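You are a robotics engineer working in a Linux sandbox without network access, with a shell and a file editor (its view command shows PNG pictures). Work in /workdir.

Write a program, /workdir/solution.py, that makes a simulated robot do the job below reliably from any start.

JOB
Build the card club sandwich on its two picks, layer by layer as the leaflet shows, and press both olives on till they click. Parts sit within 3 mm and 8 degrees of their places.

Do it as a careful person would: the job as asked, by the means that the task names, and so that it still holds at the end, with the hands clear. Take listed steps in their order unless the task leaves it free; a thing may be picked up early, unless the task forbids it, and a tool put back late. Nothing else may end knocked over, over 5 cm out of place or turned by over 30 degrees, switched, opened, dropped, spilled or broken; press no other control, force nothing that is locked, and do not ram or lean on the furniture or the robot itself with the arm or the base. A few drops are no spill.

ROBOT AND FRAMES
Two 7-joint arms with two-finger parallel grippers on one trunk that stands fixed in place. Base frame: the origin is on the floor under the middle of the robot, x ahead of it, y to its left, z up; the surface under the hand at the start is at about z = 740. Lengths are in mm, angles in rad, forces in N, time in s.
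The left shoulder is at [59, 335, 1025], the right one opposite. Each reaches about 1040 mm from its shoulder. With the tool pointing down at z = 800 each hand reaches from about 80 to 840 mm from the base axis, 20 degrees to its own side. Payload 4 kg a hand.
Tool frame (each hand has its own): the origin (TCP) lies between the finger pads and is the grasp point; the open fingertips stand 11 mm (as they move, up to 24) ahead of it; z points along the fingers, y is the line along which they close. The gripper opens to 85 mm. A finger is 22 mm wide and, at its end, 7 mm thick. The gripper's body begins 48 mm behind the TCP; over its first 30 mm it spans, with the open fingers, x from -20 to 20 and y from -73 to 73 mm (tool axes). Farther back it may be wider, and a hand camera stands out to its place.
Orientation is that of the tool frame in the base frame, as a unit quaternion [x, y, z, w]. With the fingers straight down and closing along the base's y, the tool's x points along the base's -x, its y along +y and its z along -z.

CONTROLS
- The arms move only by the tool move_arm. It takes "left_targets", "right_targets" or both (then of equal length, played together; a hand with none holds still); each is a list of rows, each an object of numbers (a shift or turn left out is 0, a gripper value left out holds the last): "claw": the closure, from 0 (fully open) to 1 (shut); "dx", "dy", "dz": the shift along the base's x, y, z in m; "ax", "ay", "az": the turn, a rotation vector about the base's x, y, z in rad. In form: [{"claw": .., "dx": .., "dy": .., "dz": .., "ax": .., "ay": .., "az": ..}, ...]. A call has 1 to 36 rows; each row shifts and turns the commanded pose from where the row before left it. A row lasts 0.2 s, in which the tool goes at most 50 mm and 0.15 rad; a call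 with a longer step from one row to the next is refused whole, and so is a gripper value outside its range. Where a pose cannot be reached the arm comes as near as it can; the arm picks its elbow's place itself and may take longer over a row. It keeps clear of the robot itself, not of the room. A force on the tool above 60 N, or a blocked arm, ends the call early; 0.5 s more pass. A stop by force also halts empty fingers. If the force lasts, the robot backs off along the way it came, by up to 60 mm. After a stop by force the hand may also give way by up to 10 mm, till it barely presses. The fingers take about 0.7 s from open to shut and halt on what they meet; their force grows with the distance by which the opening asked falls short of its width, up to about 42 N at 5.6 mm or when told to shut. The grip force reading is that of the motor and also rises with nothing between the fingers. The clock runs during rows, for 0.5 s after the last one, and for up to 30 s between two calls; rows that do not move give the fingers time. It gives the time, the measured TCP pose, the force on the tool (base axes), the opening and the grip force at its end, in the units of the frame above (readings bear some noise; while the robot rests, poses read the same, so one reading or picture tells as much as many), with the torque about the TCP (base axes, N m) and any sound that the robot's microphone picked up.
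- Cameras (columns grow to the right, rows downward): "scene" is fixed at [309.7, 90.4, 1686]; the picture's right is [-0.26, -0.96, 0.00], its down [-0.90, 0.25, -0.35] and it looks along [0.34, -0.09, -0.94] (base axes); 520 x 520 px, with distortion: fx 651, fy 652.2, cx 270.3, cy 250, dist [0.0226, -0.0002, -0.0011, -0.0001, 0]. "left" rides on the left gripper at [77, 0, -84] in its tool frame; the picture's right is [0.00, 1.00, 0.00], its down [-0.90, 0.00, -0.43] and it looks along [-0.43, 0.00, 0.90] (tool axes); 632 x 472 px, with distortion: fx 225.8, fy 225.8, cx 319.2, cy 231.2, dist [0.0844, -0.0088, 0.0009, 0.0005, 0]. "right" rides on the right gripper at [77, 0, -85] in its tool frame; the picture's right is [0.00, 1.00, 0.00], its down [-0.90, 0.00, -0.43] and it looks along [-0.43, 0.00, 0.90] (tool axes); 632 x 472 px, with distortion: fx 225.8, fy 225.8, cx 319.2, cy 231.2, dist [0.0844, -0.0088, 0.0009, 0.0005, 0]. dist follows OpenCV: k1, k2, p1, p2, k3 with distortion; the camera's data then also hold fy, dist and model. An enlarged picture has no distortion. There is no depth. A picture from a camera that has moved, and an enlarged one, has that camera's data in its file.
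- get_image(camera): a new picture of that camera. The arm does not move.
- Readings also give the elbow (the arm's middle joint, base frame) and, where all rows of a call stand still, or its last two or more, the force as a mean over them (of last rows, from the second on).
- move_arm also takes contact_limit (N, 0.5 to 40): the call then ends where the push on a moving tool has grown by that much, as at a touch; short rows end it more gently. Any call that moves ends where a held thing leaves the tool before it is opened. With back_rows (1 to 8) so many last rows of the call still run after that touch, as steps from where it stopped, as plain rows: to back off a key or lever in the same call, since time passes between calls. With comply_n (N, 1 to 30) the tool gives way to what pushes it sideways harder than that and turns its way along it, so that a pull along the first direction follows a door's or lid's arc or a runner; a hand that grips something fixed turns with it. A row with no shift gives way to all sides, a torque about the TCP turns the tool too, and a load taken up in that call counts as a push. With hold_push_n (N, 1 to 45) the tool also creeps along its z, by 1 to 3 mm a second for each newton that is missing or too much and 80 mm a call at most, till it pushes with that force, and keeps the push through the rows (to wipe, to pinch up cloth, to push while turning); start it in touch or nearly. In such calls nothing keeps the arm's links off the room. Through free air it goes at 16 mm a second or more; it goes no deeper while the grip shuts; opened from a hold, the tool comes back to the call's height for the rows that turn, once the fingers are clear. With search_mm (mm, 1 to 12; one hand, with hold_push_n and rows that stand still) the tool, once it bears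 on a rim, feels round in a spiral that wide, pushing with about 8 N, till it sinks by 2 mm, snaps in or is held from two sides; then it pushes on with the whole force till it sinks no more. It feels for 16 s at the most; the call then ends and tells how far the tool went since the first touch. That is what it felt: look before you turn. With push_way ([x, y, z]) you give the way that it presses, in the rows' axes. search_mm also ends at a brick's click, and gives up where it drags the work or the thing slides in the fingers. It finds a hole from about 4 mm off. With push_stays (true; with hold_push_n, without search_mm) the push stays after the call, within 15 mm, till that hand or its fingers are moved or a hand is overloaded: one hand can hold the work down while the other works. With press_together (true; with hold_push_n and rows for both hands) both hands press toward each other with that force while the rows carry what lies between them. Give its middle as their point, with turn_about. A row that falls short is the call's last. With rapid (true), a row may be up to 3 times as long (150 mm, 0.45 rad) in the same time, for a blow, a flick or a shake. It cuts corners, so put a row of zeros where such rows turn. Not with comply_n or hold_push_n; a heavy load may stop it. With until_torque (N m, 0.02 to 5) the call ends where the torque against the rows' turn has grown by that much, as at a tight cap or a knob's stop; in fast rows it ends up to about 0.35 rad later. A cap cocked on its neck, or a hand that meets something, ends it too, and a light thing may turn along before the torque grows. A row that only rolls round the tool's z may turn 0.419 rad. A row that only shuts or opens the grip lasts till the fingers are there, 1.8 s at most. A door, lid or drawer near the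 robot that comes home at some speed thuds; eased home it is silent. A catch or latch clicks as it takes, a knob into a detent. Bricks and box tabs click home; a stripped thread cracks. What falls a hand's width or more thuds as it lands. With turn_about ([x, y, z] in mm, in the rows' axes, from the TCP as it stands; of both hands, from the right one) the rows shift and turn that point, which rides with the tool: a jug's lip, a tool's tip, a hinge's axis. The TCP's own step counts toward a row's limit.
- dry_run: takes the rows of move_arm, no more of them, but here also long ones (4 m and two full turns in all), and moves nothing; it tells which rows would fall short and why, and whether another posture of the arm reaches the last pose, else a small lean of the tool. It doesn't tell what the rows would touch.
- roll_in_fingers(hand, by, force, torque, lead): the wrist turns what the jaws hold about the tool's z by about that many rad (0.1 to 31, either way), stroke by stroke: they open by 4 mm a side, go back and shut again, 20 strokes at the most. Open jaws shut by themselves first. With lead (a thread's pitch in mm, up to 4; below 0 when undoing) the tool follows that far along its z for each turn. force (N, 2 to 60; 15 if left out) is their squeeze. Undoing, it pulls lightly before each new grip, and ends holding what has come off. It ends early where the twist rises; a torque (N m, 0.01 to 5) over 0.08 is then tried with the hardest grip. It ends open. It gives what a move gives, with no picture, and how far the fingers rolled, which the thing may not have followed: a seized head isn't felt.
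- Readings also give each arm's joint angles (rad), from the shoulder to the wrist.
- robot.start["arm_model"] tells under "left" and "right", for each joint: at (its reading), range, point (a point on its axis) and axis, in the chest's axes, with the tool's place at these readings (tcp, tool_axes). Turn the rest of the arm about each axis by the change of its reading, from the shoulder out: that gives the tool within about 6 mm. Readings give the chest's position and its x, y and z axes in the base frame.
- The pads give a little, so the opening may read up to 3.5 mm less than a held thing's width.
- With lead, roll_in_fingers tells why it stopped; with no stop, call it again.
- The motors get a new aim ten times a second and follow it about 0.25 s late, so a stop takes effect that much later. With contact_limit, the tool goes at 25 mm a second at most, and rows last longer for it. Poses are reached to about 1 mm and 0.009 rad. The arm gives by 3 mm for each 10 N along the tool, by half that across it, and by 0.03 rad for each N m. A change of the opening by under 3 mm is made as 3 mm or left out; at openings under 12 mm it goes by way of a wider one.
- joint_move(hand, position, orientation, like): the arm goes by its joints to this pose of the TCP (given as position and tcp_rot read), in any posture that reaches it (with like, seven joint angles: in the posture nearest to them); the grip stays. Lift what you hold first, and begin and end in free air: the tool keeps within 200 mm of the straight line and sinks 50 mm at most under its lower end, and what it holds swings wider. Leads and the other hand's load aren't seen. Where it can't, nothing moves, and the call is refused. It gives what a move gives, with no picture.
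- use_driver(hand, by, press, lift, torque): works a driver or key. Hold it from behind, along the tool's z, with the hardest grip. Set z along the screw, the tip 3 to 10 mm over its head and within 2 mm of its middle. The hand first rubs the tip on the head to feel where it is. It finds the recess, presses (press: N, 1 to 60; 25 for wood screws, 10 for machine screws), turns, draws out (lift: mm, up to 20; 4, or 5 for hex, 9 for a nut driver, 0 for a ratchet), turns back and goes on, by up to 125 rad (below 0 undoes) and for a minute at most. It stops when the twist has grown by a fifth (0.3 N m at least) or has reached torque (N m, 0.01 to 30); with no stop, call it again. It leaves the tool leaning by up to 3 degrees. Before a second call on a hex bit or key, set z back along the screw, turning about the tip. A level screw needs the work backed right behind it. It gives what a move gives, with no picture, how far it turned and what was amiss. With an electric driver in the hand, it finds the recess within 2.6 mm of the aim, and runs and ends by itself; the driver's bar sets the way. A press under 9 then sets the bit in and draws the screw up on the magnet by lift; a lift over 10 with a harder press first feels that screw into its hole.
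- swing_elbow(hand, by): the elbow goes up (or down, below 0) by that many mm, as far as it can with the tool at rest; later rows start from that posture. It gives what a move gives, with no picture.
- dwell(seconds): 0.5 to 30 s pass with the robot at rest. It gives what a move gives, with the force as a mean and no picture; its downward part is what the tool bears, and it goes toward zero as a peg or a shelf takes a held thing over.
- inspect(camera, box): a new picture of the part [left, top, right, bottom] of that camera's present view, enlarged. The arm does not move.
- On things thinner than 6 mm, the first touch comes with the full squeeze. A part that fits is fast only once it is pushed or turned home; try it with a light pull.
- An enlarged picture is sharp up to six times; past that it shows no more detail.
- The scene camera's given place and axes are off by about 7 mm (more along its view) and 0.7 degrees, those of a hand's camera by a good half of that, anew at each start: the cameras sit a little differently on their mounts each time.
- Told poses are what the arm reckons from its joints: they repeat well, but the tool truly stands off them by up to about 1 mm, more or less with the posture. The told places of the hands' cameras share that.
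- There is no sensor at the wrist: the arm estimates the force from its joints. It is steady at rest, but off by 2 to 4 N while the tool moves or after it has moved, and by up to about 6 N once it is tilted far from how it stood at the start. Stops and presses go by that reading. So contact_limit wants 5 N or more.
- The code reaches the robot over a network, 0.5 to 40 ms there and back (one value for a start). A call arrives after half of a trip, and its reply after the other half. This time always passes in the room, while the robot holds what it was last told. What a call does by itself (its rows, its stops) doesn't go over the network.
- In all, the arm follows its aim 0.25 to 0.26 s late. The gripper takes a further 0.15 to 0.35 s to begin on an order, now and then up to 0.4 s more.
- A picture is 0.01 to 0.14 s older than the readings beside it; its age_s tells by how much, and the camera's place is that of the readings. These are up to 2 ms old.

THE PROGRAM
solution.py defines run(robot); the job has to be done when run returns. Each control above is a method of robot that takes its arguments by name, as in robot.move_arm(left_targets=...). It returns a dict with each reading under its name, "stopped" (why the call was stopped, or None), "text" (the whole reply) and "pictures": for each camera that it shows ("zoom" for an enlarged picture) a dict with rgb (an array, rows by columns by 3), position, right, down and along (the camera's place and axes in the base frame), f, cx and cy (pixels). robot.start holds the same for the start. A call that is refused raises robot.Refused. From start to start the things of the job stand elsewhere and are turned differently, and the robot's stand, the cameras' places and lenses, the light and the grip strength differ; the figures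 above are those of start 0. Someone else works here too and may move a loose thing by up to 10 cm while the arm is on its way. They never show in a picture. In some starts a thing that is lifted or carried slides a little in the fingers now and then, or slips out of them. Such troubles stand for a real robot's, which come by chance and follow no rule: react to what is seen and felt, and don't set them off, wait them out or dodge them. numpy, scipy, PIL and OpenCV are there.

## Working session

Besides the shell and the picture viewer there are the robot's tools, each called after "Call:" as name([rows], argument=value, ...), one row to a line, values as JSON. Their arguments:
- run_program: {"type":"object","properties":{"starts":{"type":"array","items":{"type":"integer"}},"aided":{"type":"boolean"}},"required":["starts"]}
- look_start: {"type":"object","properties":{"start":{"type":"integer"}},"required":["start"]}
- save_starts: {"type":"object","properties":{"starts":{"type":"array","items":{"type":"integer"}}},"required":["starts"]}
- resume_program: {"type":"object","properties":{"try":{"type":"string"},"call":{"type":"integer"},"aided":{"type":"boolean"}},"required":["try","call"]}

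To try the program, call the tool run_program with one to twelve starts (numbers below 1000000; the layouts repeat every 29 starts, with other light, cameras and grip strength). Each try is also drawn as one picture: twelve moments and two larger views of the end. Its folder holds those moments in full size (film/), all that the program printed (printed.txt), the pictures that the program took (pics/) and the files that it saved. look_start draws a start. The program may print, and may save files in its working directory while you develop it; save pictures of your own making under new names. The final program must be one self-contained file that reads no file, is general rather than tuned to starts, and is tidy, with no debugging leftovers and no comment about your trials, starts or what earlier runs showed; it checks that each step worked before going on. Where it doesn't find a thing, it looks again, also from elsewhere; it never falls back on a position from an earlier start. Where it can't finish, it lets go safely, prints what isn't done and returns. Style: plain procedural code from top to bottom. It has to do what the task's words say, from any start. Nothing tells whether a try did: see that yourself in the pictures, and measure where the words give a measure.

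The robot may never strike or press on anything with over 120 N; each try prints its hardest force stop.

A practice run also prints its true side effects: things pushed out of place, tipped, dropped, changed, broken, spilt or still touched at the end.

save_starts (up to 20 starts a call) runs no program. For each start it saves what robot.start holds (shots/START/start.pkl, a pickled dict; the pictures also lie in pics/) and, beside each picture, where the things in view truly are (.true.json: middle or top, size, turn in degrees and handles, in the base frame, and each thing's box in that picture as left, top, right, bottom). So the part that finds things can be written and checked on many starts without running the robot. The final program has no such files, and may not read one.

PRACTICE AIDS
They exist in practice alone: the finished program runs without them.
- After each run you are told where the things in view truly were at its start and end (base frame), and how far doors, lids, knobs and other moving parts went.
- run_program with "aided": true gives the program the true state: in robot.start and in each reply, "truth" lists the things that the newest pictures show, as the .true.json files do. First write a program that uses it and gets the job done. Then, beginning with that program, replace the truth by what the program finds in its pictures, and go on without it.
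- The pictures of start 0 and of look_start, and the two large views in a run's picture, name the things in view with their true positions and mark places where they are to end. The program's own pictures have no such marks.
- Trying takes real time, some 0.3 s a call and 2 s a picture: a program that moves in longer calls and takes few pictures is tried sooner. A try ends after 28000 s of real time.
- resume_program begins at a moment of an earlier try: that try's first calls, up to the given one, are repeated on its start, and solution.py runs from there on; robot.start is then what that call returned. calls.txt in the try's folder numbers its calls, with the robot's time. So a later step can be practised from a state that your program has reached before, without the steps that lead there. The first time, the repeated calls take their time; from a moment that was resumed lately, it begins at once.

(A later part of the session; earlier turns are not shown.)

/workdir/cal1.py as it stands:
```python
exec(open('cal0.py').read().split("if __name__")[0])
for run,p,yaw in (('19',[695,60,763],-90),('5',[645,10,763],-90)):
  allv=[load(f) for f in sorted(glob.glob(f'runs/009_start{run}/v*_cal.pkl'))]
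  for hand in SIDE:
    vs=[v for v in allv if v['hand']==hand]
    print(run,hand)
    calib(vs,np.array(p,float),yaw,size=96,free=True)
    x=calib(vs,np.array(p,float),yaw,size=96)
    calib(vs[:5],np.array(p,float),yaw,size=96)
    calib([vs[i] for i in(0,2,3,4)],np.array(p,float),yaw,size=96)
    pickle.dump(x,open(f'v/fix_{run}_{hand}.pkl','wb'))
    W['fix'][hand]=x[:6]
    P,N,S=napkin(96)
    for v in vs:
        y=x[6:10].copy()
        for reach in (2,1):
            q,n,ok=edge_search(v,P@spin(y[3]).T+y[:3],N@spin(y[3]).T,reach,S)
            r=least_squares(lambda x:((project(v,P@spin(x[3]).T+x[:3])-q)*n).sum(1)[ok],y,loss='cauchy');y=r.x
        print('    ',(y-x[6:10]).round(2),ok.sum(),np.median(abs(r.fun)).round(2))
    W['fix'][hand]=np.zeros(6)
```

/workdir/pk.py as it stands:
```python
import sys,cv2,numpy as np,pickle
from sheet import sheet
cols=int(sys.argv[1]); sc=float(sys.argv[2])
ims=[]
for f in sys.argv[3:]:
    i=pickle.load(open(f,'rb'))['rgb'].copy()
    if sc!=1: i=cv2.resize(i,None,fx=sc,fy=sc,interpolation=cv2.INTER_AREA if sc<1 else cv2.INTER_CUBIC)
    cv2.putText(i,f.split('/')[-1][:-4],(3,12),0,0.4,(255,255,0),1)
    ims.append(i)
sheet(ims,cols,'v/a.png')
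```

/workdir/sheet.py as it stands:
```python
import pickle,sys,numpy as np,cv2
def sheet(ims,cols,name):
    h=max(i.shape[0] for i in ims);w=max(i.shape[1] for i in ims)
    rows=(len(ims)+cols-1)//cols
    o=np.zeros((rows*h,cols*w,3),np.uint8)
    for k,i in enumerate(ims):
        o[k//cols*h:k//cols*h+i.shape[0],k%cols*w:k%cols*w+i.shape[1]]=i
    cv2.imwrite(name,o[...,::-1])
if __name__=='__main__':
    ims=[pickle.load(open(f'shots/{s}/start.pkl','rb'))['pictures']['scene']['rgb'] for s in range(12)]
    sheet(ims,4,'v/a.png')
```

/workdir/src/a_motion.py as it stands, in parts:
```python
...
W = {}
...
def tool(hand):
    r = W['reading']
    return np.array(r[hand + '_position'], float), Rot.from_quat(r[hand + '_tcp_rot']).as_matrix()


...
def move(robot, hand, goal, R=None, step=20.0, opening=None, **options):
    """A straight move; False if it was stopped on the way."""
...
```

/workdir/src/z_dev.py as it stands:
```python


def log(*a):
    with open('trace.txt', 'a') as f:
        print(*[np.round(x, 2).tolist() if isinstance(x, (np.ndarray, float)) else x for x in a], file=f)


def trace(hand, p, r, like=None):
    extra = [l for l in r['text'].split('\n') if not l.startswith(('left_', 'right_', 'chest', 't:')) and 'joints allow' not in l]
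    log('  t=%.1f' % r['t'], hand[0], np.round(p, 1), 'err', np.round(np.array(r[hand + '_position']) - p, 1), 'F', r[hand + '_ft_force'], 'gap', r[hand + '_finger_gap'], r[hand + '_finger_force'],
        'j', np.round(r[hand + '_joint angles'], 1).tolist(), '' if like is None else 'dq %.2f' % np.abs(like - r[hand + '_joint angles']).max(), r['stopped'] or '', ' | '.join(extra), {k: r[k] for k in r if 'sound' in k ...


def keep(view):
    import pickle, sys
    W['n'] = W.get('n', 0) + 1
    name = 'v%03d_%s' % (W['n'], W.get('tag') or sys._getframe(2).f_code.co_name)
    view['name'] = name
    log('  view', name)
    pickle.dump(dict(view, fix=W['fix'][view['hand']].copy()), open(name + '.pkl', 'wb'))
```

View /workdir/runs/010_start16/film.png

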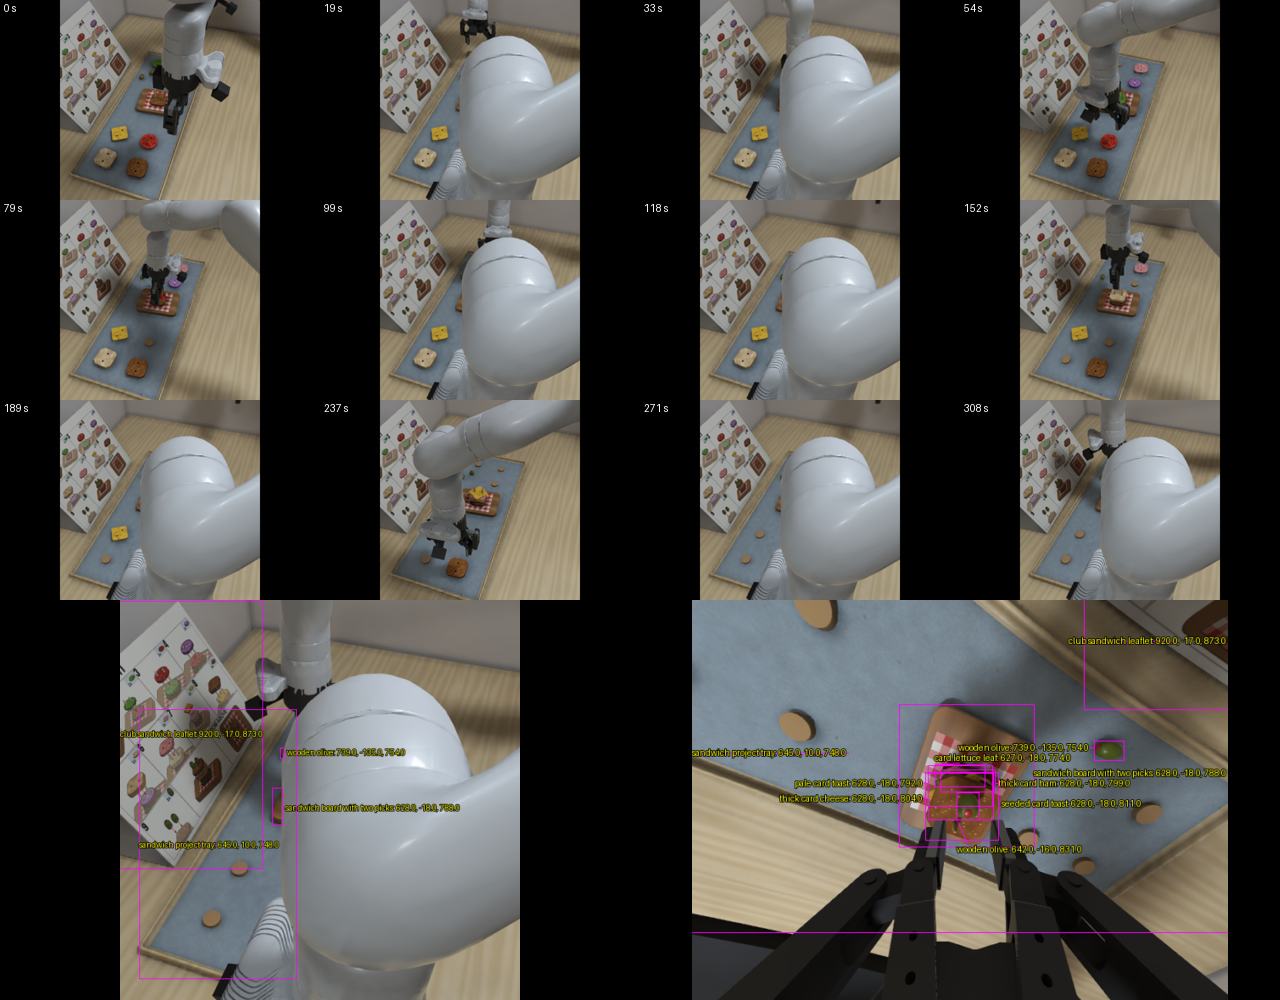

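```bash
cd /workdir && tail -6 runs/010_start16/calls.txt; cat > t_press.py <<'EOF'


def run(robot):
    W.update(reading=robot.dwell(seconds=0.5))
    log(W['reading']['text'])
    for k in range(14):
        W['reading'] = r = robot.move_arm(right_targets=[{'dz': -0.0005}] * 2 + [{'dz': 0.0}] * 2)
        trace('right', tool('right')[0], r)
    log(r['text'], list(r))
    W['reading'] = r = robot.move_arm(right_targets=[{'dz': 0.003}] * 2 + [{'dz': 0.0}] * 2)
    trace('right', tool('right')[0], r)
    robot.move_arm(right_targets=[{'claw': 0.6}])
    robot.move_arm(right_targets=[{'dz': 0.01}] * 3)
    robot.get_image(camera='right')
EOF
cat src/a_motion.py t_press.py src/z_dev.py > solution.py
```

```text
176 303.7 s move_arm
177 303.7 s inspect
178 304.9 s move_arm
179 304.9 s inspect
180 306.4 s move_arm
181 307.8 s move_arm
```

Call:
resume_program(try="010_start16", call=178)

```text
start 16: the program ran to its end; ended at 329 s after 19 calls; force stops 0; side effects: none; picture: runs/011_start16/film.png
truly, at the start (base frame, mm): sandwich board with two picks middle [627.0, -18.0, 788.0], turned 6.0 degrees; card lettuce leaf middle [705.0, -240.0, 755.0], turned -82.0 degrees; card tomato round middle [600.0, 160.0, 756.0], turned -102.0 degrees; card onion round middle [600.0, -140.0, 755.0], turned -75.0 degrees; pale card toast middle [705.0, 260.0, 757.0], turned -96.0 degrees; thick card ham middle [600.0, -240.0, 755.0], turned -80.0 degrees; thick card cheese middle [705.0, 160.0, 755.0], turned -104.0 degrees; seeded card toast middle [600.0, 260.0, 757.0], turned -85.0 degrees; wooden olive middle [742.0, -135.0, 754.0], turned 101.0 degrees; wooden olive middle [710.0, -170.0, 757.0], turned 90.0 degrees; sandwich project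 tray middle [645.0, 10.0, 748.0], turned -90.0 degrees; club sandwich leaflet middle [920.0, -17.0, 873.0], turned -87.0 degrees
truly, at the end (base frame, mm): sandwich board with two picks middle [628.0, -18.0, 788.0], turned 6.0 degrees; card lettuce leaf middle [628.0, -17.0, 774.0], turned 6.0 degrees; card tomato round middle [627.0, -18.0, 780.0], turned 6.0 degrees; card onion round middle [628.0, -18.0, 785.0], turned 6.0 degrees; pale card toast middle [628.0, -17.0, 792.0], turned 6.0 degrees; thick card ham middle [628.0, -17.0, 799.0], turned 6.0 degrees; thick card cheese middle [628.0, -18.0, 804.0], turned 6.0 degrees; seeded card toast middle [628.0, -18.0, 811.0], turned 6.0 degrees; wooden olive middle [739.0, -135.0, 754.0], turned -169.0 degrees; wooden olive middle [642.0, -16.0, 831.0], turned -67.0 degrees; sandwich project tray middle [645.0, 10.0, 748.0], turned -90.0 degrees; club sandwich leaflet middle [920.0, -17.0, 873.0], turned -87.0 degrees
```

```bash
cd /workdir && cat runs/011_start16/trace.txt | sed 's/ j \[[^]]*\]//' | cut -c1-360
```

```text
t: 305.9
left_position: [429.7, 469.9, 1000.2]
left_tcp_rot: [1.0, -0.001, 0.001, 0.001]
left_ft_force: [0.1, -0.6, 1.1]
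left_mean force: [0.14, -0.64, 1.14]
left_moment: [0.27, 0.05, 0.1]
left_finger_gap: 68.8
left_finger_force: 0.0
left_joint angles: [-0.356, 0.255, 0.012, 1.717, -0.007, 1.169, 0.374]
left_elbow: [157.1, 372.0, 1432.0]
right_position: [641.7, -15.8, 849.5]
right_tcp_rot: [0.969, 0.249, 0.002, 0.002]
right_ft_force: [-2.2, 0.1, 11.7]
right_mean force: [-2.23, 0.03, 11.75]
right_moment: [-0.15, -0.18, 0.08]
right_finger_gap: 18.5
right_finger_force: 29.2
right_joint angles: [0.483, 1.021, -0.033, 0.829, 0.033, 1.292, -0.009]
right_elbow: [379.8, -168.1, 1245.0]
chest position: [-0.4, 0.0, 1024.8]
chest axes: [[1.0, 0.0, 0.0003], [0.0, 1.0, 0.0], [-0.0003, 0.0, 1.0]]
  t=307.2 r [641.7, -15.6, 848.6] err [0.0, 0.0, 0.0] F [-2.4, 0.1, 11.8] gap 18.5 29.2    
  t=308.5 r [642.0, -15.5, 847.7] err [0.0, 0.0, 0.0] F [-2.5, 0.1, 11.9] gap 18.5 28.9    
  t=309.9 r [642.0, -15.7, 846.7] err [0.0, 0.0, 0.0] F [-0.5, 0.8, 11.8] gap 18.5 29.1    
  t=311.2 r [642.1, -15.6, 846.2] err [0.0, 0.0, 0.0] F [-0.8, 0.6, 12.3] gap 18.5 29.0    
  t=312.5 r [642.2, -15.5, 844.5] err [0.0, 0.0, 0.0] F [-0.2, 0.9, 10.0] gap 18.5 28.7    
  t=313.8 r [642.1, -15.4, 844.1] err [0.0, 0.0, 0.0] F [-0.5, 0.8, 11.0] gap 18.5 28.9    
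  t=315.2 r [642.3, -15.4, 842.8] err [0.0, 0.0, 0.0] F [-0.5, 0.8, 11.8] gap 18.5 28.1    
  t=316.5 r [642.2, -15.6, 842.3] err [0.0, 0.0, 0.0] F [-0.4, 0.9, 11.7] gap 18.5 28.8    
  t=317.8 r [642.4, -15.2, 840.7] err [0.0, 0.0, 0.0] F [-0.5, 0.8, 11.4] gap 17.9 28.9    
  t=319.1 r [642.3, -15.4, 839.7] err [0.0, 0.0, 0.0] F [-0.8, 1.2, 11.7] gap 17.9 28.9    
  t=320.5 r [642.3, -15.4, 839.6] err [0.0, 0.0, 0.0] F [-1.2, 1.8, 12.7] gap 17.9 28.4    
  t=321.8 r [642.3, -15.4, 839.5] err [0.0, 0.0, 0.0] F [-1.6, 0.6, 14.2] gap 17.9 29.1    
  t=323.1 r [642.3, -15.4, 839.5] err [0.0, 0.0, 0.0] F [-2.0, 0.3, 15.5] gap 17.9 28.7    
  t=324.5 r [642.4, -15.4, 839.4] err [0.0, 0.0, 0.0] F [-2.6, 1.0, 16.8] gap 17.9 28.9    
t: 324.5
left_position: [429.6, 469.9, 1000.2]
left_tcp_rot: [1.0, -0.001, 0.001, 0.001]
left_ft_force: [0.1, -0.6, 1.1]
left_mean force: [0.08, -0.61, 1.12]
left_moment: [0.27, 0.05, 0.1]
left_finger_gap: 68.8
left_finger_force: 0.0
left_joint angles: [-0.356, 0.255, 0.012, 1.717, -0.007, 1.169, 0.374]
left_elbow: [157.1, 372.0, 1432.0]
right_position: [642.4, -15.4, 839.4]
right_tcp_rot: [0.969, 0.249, 0.003, 0.001]
right_ft_force: [-2.6, 1.0, 16.8]
right_mean force: [-2.58, 1.03, 16.77]
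right_moment: [-0.06, -0.01, -0.08]
right_finger_gap: 17.9
right_finger_force: 28.9
right_joint angles: [0.483, 1.03, -0.033, 0.84, 0.033, 1.267, -0.007]
right_elbow: [381.9, -167.0, 1241.0]
right joints allow a turn about the tool's z of: [3.316, -3.316]
chest position: [-0.5, 0.0, 1024.8]
chest axes: [[1.0, 0.0, 0.0004], [0.0, 1.0, 0.0], [-0.0004, 0.0, 1.0]] ['stopped', 'text', 't', 'left_position', 'left_tcp_rot', 'left_ft_force', 'left_mean force', 'left_moment', 'left_finger_gap', 'left_finger_force', 'left_joint angles', 'left_elbow', 'right_position', 'right_tcp_rot', 'right_ft_force', 'right_mean force', 'right_moment', 'right_finger_ga
  t=325.8 r [642.3, -15.4, 839.5] err [0.0, 0.0, 0.0] F [0.1, 2.6, 9.0] gap 17.9 29.4    
```

```bash
cd /workdir && cat > t_press.py <<'EOF'


def run(robot):
    robot.move_arm(right_targets=[{'claw': 0.65}])
    robot.move_arm(right_targets=[{'dz': 0.01}] * 3)
    W['reading'] = robot.move_arm(right_targets=[{'claw': 1.0}])
    p, R = tool('right')
    move(robot, 'right', np.array([641.5, -16.2, 871.]))
    robot.inspect(camera='right', box=[200, 200, 440, 380])
    for k in range(22):
        W['reading'] = r = robot.move_arm(right_targets=[{'dz': -0.0005}] * 2 + [{'dz': 0.0}] * 2)
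        trace('right', tool('right')[0], r)
        if r['right_ft_force'][2] > 36:
            break
    robot.inspect(camera='right', box=[200, 200, 440, 380])
    robot.move_arm(right_targets=[{'dz': 0.01}] * 3)
    robot.get_image(camera='right')
EOF
cat src/a_motion.py t_press.py src/z_dev.py > solution.py
```

```text
(no output)
```

Call:
resume_program(try="010_start16", call=178)

```text
start 16: the program ran to its end; ended at 340 s after 30 calls; force stops 0; side effects: none; picture: runs/012_start16/film.png
truly, at the start (base frame, mm): sandwich board with two picks middle [627.0, -18.0, 788.0], turned 6.0 degrees; card lettuce leaf middle [705.0, -240.0, 755.0], turned -82.0 degrees; card tomato round middle [600.0, 160.0, 756.0], turned -102.0 degrees; card onion round middle [600.0, -140.0, 755.0], turned -75.0 degrees; pale card toast middle [705.0, 260.0, 757.0], turned -96.0 degrees; thick card ham middle [600.0, -240.0, 755.0], turned -80.0 degrees; thick card cheese middle [705.0, 160.0, 755.0], turned -104.0 degrees; seeded card toast middle [600.0, 260.0, 757.0], turned -85.0 degrees; wooden olive middle [742.0, -135.0, 754.0], turned 101.0 degrees; wooden olive middle [710.0, -170.0, 757.0], turned 90.0 degrees; sandwich project tray middle [645.0, 10.0, 748.0], turned -90.0 degrees; club sandwich leaflet middle [920.0, -17.0, 873.0], turned -87.0 degrees
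truly, at the end (base frame, mm): sandwich board with two picks middle [628.0, -17.0, 788.0], turned 6.0 degrees; card lettuce leaf middle [628.0, -17.0, 774.0], turned 6.0 degrees; card tomato round middle [628.0, -17.0, 780.0], turned 6.0 degrees; pale card toast middle [628.0, -17.0, 792.0], turned 6.0 degrees; thick card ham middle [628.0, -17.0, 799.0], turned 6.0 degrees; thick card cheese middle [628.0, -17.0, 804.0], turned 6.0 degrees; seeded card toast middle [629.0, -17.0, 811.0], turned 6.0 degrees; wooden olive middle [740.0, -135.0, 754.0], turned -169.0 degrees; wooden olive middle [642.0, -16.0, 830.0], turned -62.0 degrees; sandwich project tray middle [645.0, 10.0, 748.0], turned -90.0 degrees; club sandwich leaflet middle [920.0, -17.0, 873.0], turned -87.0 degrees
```

```bash
cd /workdir && cat runs/012_start16/trace.txt | sed 's/ j \[[^]]*\]//' | cut -c1-360; ls runs/012_start16/pics
```

```text
  t=309.6 r [641.5, -16.2, 871.0] err [0.5, 0.0, -0.1] F [-0.4, 1.1, -1.0] gap 0.0 23.1    
  t=310.9 r [641.9, -16.2, 869.7] err [0.0, 0.0, 0.0] F [0.1, 0.7, -0.7] gap 0.0 23.3    
  t=312.3 r [642.0, -16.0, 868.6] err [0.0, 0.0, 0.0] F [-0.3, 0.7, -0.8] gap 0.0 23.2    
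  t=313.6 r [641.9, -16.0, 867.5] err [0.0, 0.0, 0.0] F [-0.3, 0.7, -0.3] gap 0.0 23.6    
  t=314.9 r [642.0, -15.9, 867.0] err [0.0, 0.0, 0.0] F [0.1, 1.3, 0.8] gap 0.0 23.0    
  t=316.3 r [642.0, -16.0, 867.1] err [0.0, 0.0, 0.0] F [0.0, 1.1, 2.2] gap 0.0 19.0    
  t=317.6 r [642.1, -15.9, 867.1] err [0.0, 0.0, 0.0] F [-0.3, 0.9, 3.6] gap 0.0 18.8    
  t=318.9 r [642.3, -15.8, 867.0] err [0.0, 0.0, 0.0] F [-0.6, 0.8, 4.9] gap 0.0 19.3    
  t=320.2 r [642.1, -15.8, 867.0] err [0.0, 0.0, 0.0] F [0.0, 0.8, 5.9] gap 0.0 19.2    
  t=321.6 r [642.2, -15.7, 866.9] err [0.0, 0.0, 0.0] F [-0.1, 0.7, 7.1] gap 0.0 18.8    
  t=322.9 r [642.2, -15.7, 866.9] err [0.0, 0.0, 0.0] F [-0.4, 0.5, 8.3] gap 0.0 19.2    
  t=324.2 r [642.3, -15.7, 866.9] err [0.0, 0.0, 0.0] F [-0.9, 0.3, 9.6] gap 0.0 18.8    
  t=325.6 r [642.4, -15.6, 866.8] err [0.0, 0.0, 0.0] F [-1.2, 0.1, 10.9] gap 0.0 18.9    
  t=326.9 r [642.5, -15.5, 866.8] err [0.0, 0.0, 0.0] F [-1.6, -0.2, 12.2] gap 0.0 18.4    
  t=328.2 r [642.9, -15.4, 866.6] err [0.0, 0.0, 0.0] F [-1.9, -0.4, 13.3] gap 0.0 18.8    
  t=329.6 r [642.8, -15.4, 865.5] err [0.0, 0.0, 0.0] F [-2.4, -0.1, 13.5] gap 0.0 19.0   heard: snap 
  t=330.9 r [642.8, -15.5, 865.5] err [0.0, 0.0, 0.0] F [-2.9, 0.5, 14.4] gap 0.0 18.8    
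  t=332.2 r [642.9, -15.4, 865.5] err [0.0, 0.0, 0.0] F [-3.2, -0.6, 15.8] gap 0.0 19.2    
  t=333.5 r [642.9, -15.4, 865.5] err [0.0, 0.0, 0.0] F [-3.8, 0.0, 17.0] gap 0.0 19.4    
  t=334.9 r [643.0, -15.3, 865.4] err [0.0, 0.0, 0.0] F [-4.2, -1.1, 18.4] gap 0.0 18.8    
  t=336.2 r [643.1, -15.3, 865.4] err [0.0, 0.0, 0.0] F [-4.7, -0.5, 19.7] gap 0.0 19.0    
  t=337.5 r [643.0, -15.3, 865.4] err [0.0, 0.0, 0.0] F [-2.9, 0.1, 20.5] gap 0.0 18.9    
  t=338.8 r [643.1, -15.3, 865.4] err [0.0, 0.0, 0.0] F [-3.2, -0.1, 21.7] gap 0.0 19.2    
214_zoom.json
214_zoom.png
239_zoom.json
239_zoom.png
241_right.json
241_right.png
```

```bash
cd /workdir; python3 pk.py 4 0.6 runs/010_start16/v0{03,11,19,27,35,43,51,57,58,16,32,56}*.pkl; python3 cal1.py 2>&1 | grep -v '^     '
```

```text
19 left
fix [ 3.04  1.92 -2.39] [0.36 0.08 0.45] board [694.    61.65 763.54 -90.03] scale 0.998 rms 0.54
fix [ 3.04  1.97 -2.66] [0.36 0.08 0.45] board [693.99  61.65 763.55 -90.03] scale 1.0 rms 0.55
fix [ 3.61  0.08 -2.99] [-0.08  0.01  0.04] board [693.98  61.68 763.54 -89.66] scale 1.0 rms 0.55
fix [ 3.79  0.64 -2.92] [ 0.04 -0.02 -0.02] board [694.07  61.66 763.52 -89.61] scale 1.0 rms 0.42
19 right
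fix [-0.09  1.14  1.  ] [-0.32  0.01  0.17] board [694.6   60.21 762.25 -90.08] scale 0.9998 rms 0.38
fix [-0.09  1.15  0.97] [-0.32  0.01  0.17] board [694.6   60.21 762.25 -90.08] scale 1.0 rms 0.38
fix [0.21 1.35 0.91] [-0.27 -0.04  0.01] board [694.58  60.2  762.23 -89.93] scale 1.0 rms 0.42
fix [0.42 1.28 0.9 ] [-0.28 -0.07 -0.08] board [694.56  60.22 762.23 -89.86] scale 1.0 rms 0.42
5 left
fix [-0.33  2.69  2.78] [0.5  0.14 0.07] board [643.78  10.6  764.03 -90.  ] scale 0.9987 rms 0.45
fix [-0.33  2.72  2.61] [0.5  0.14 0.07] board [643.78  10.6  764.04 -90.  ] scale 1.0 rms 0.46
fix [-0.48  1.99  2.44] [0.32 0.18 0.03] board [643.78  10.57 764.04 -89.97] scale 1.0 rms 0.49
fix [-0.36  2.31  2.49] [ 0.39  0.16 -0.03] board [643.83  10.57 764.04 -89.92] scale 1.0 rms 0.48
5 right
fix [-3.65  0.43 -1.13] [ 0.38  0.15 -0.31] board [644.16  10.82 763.28 -89.94] scale 1.0002 rms 0.33
fix [-3.65  0.42 -1.1 ] [ 0.38  0.15 -0.31] board [644.16  10.82 763.28 -89.94] scale 1.0 rms 0.33
fix [-3.72 -0.29 -1.1 ] [ 0.22  0.14 -0.16] board [644.17  10.79 763.28 -90.09] scale 1.0 rms 0.34
fix [-3.7  -0.25 -1.09] [ 0.22  0.14 -0.17] board [644.17  10.8  763.28 -90.07] scale 1.0 rms 0.37
```

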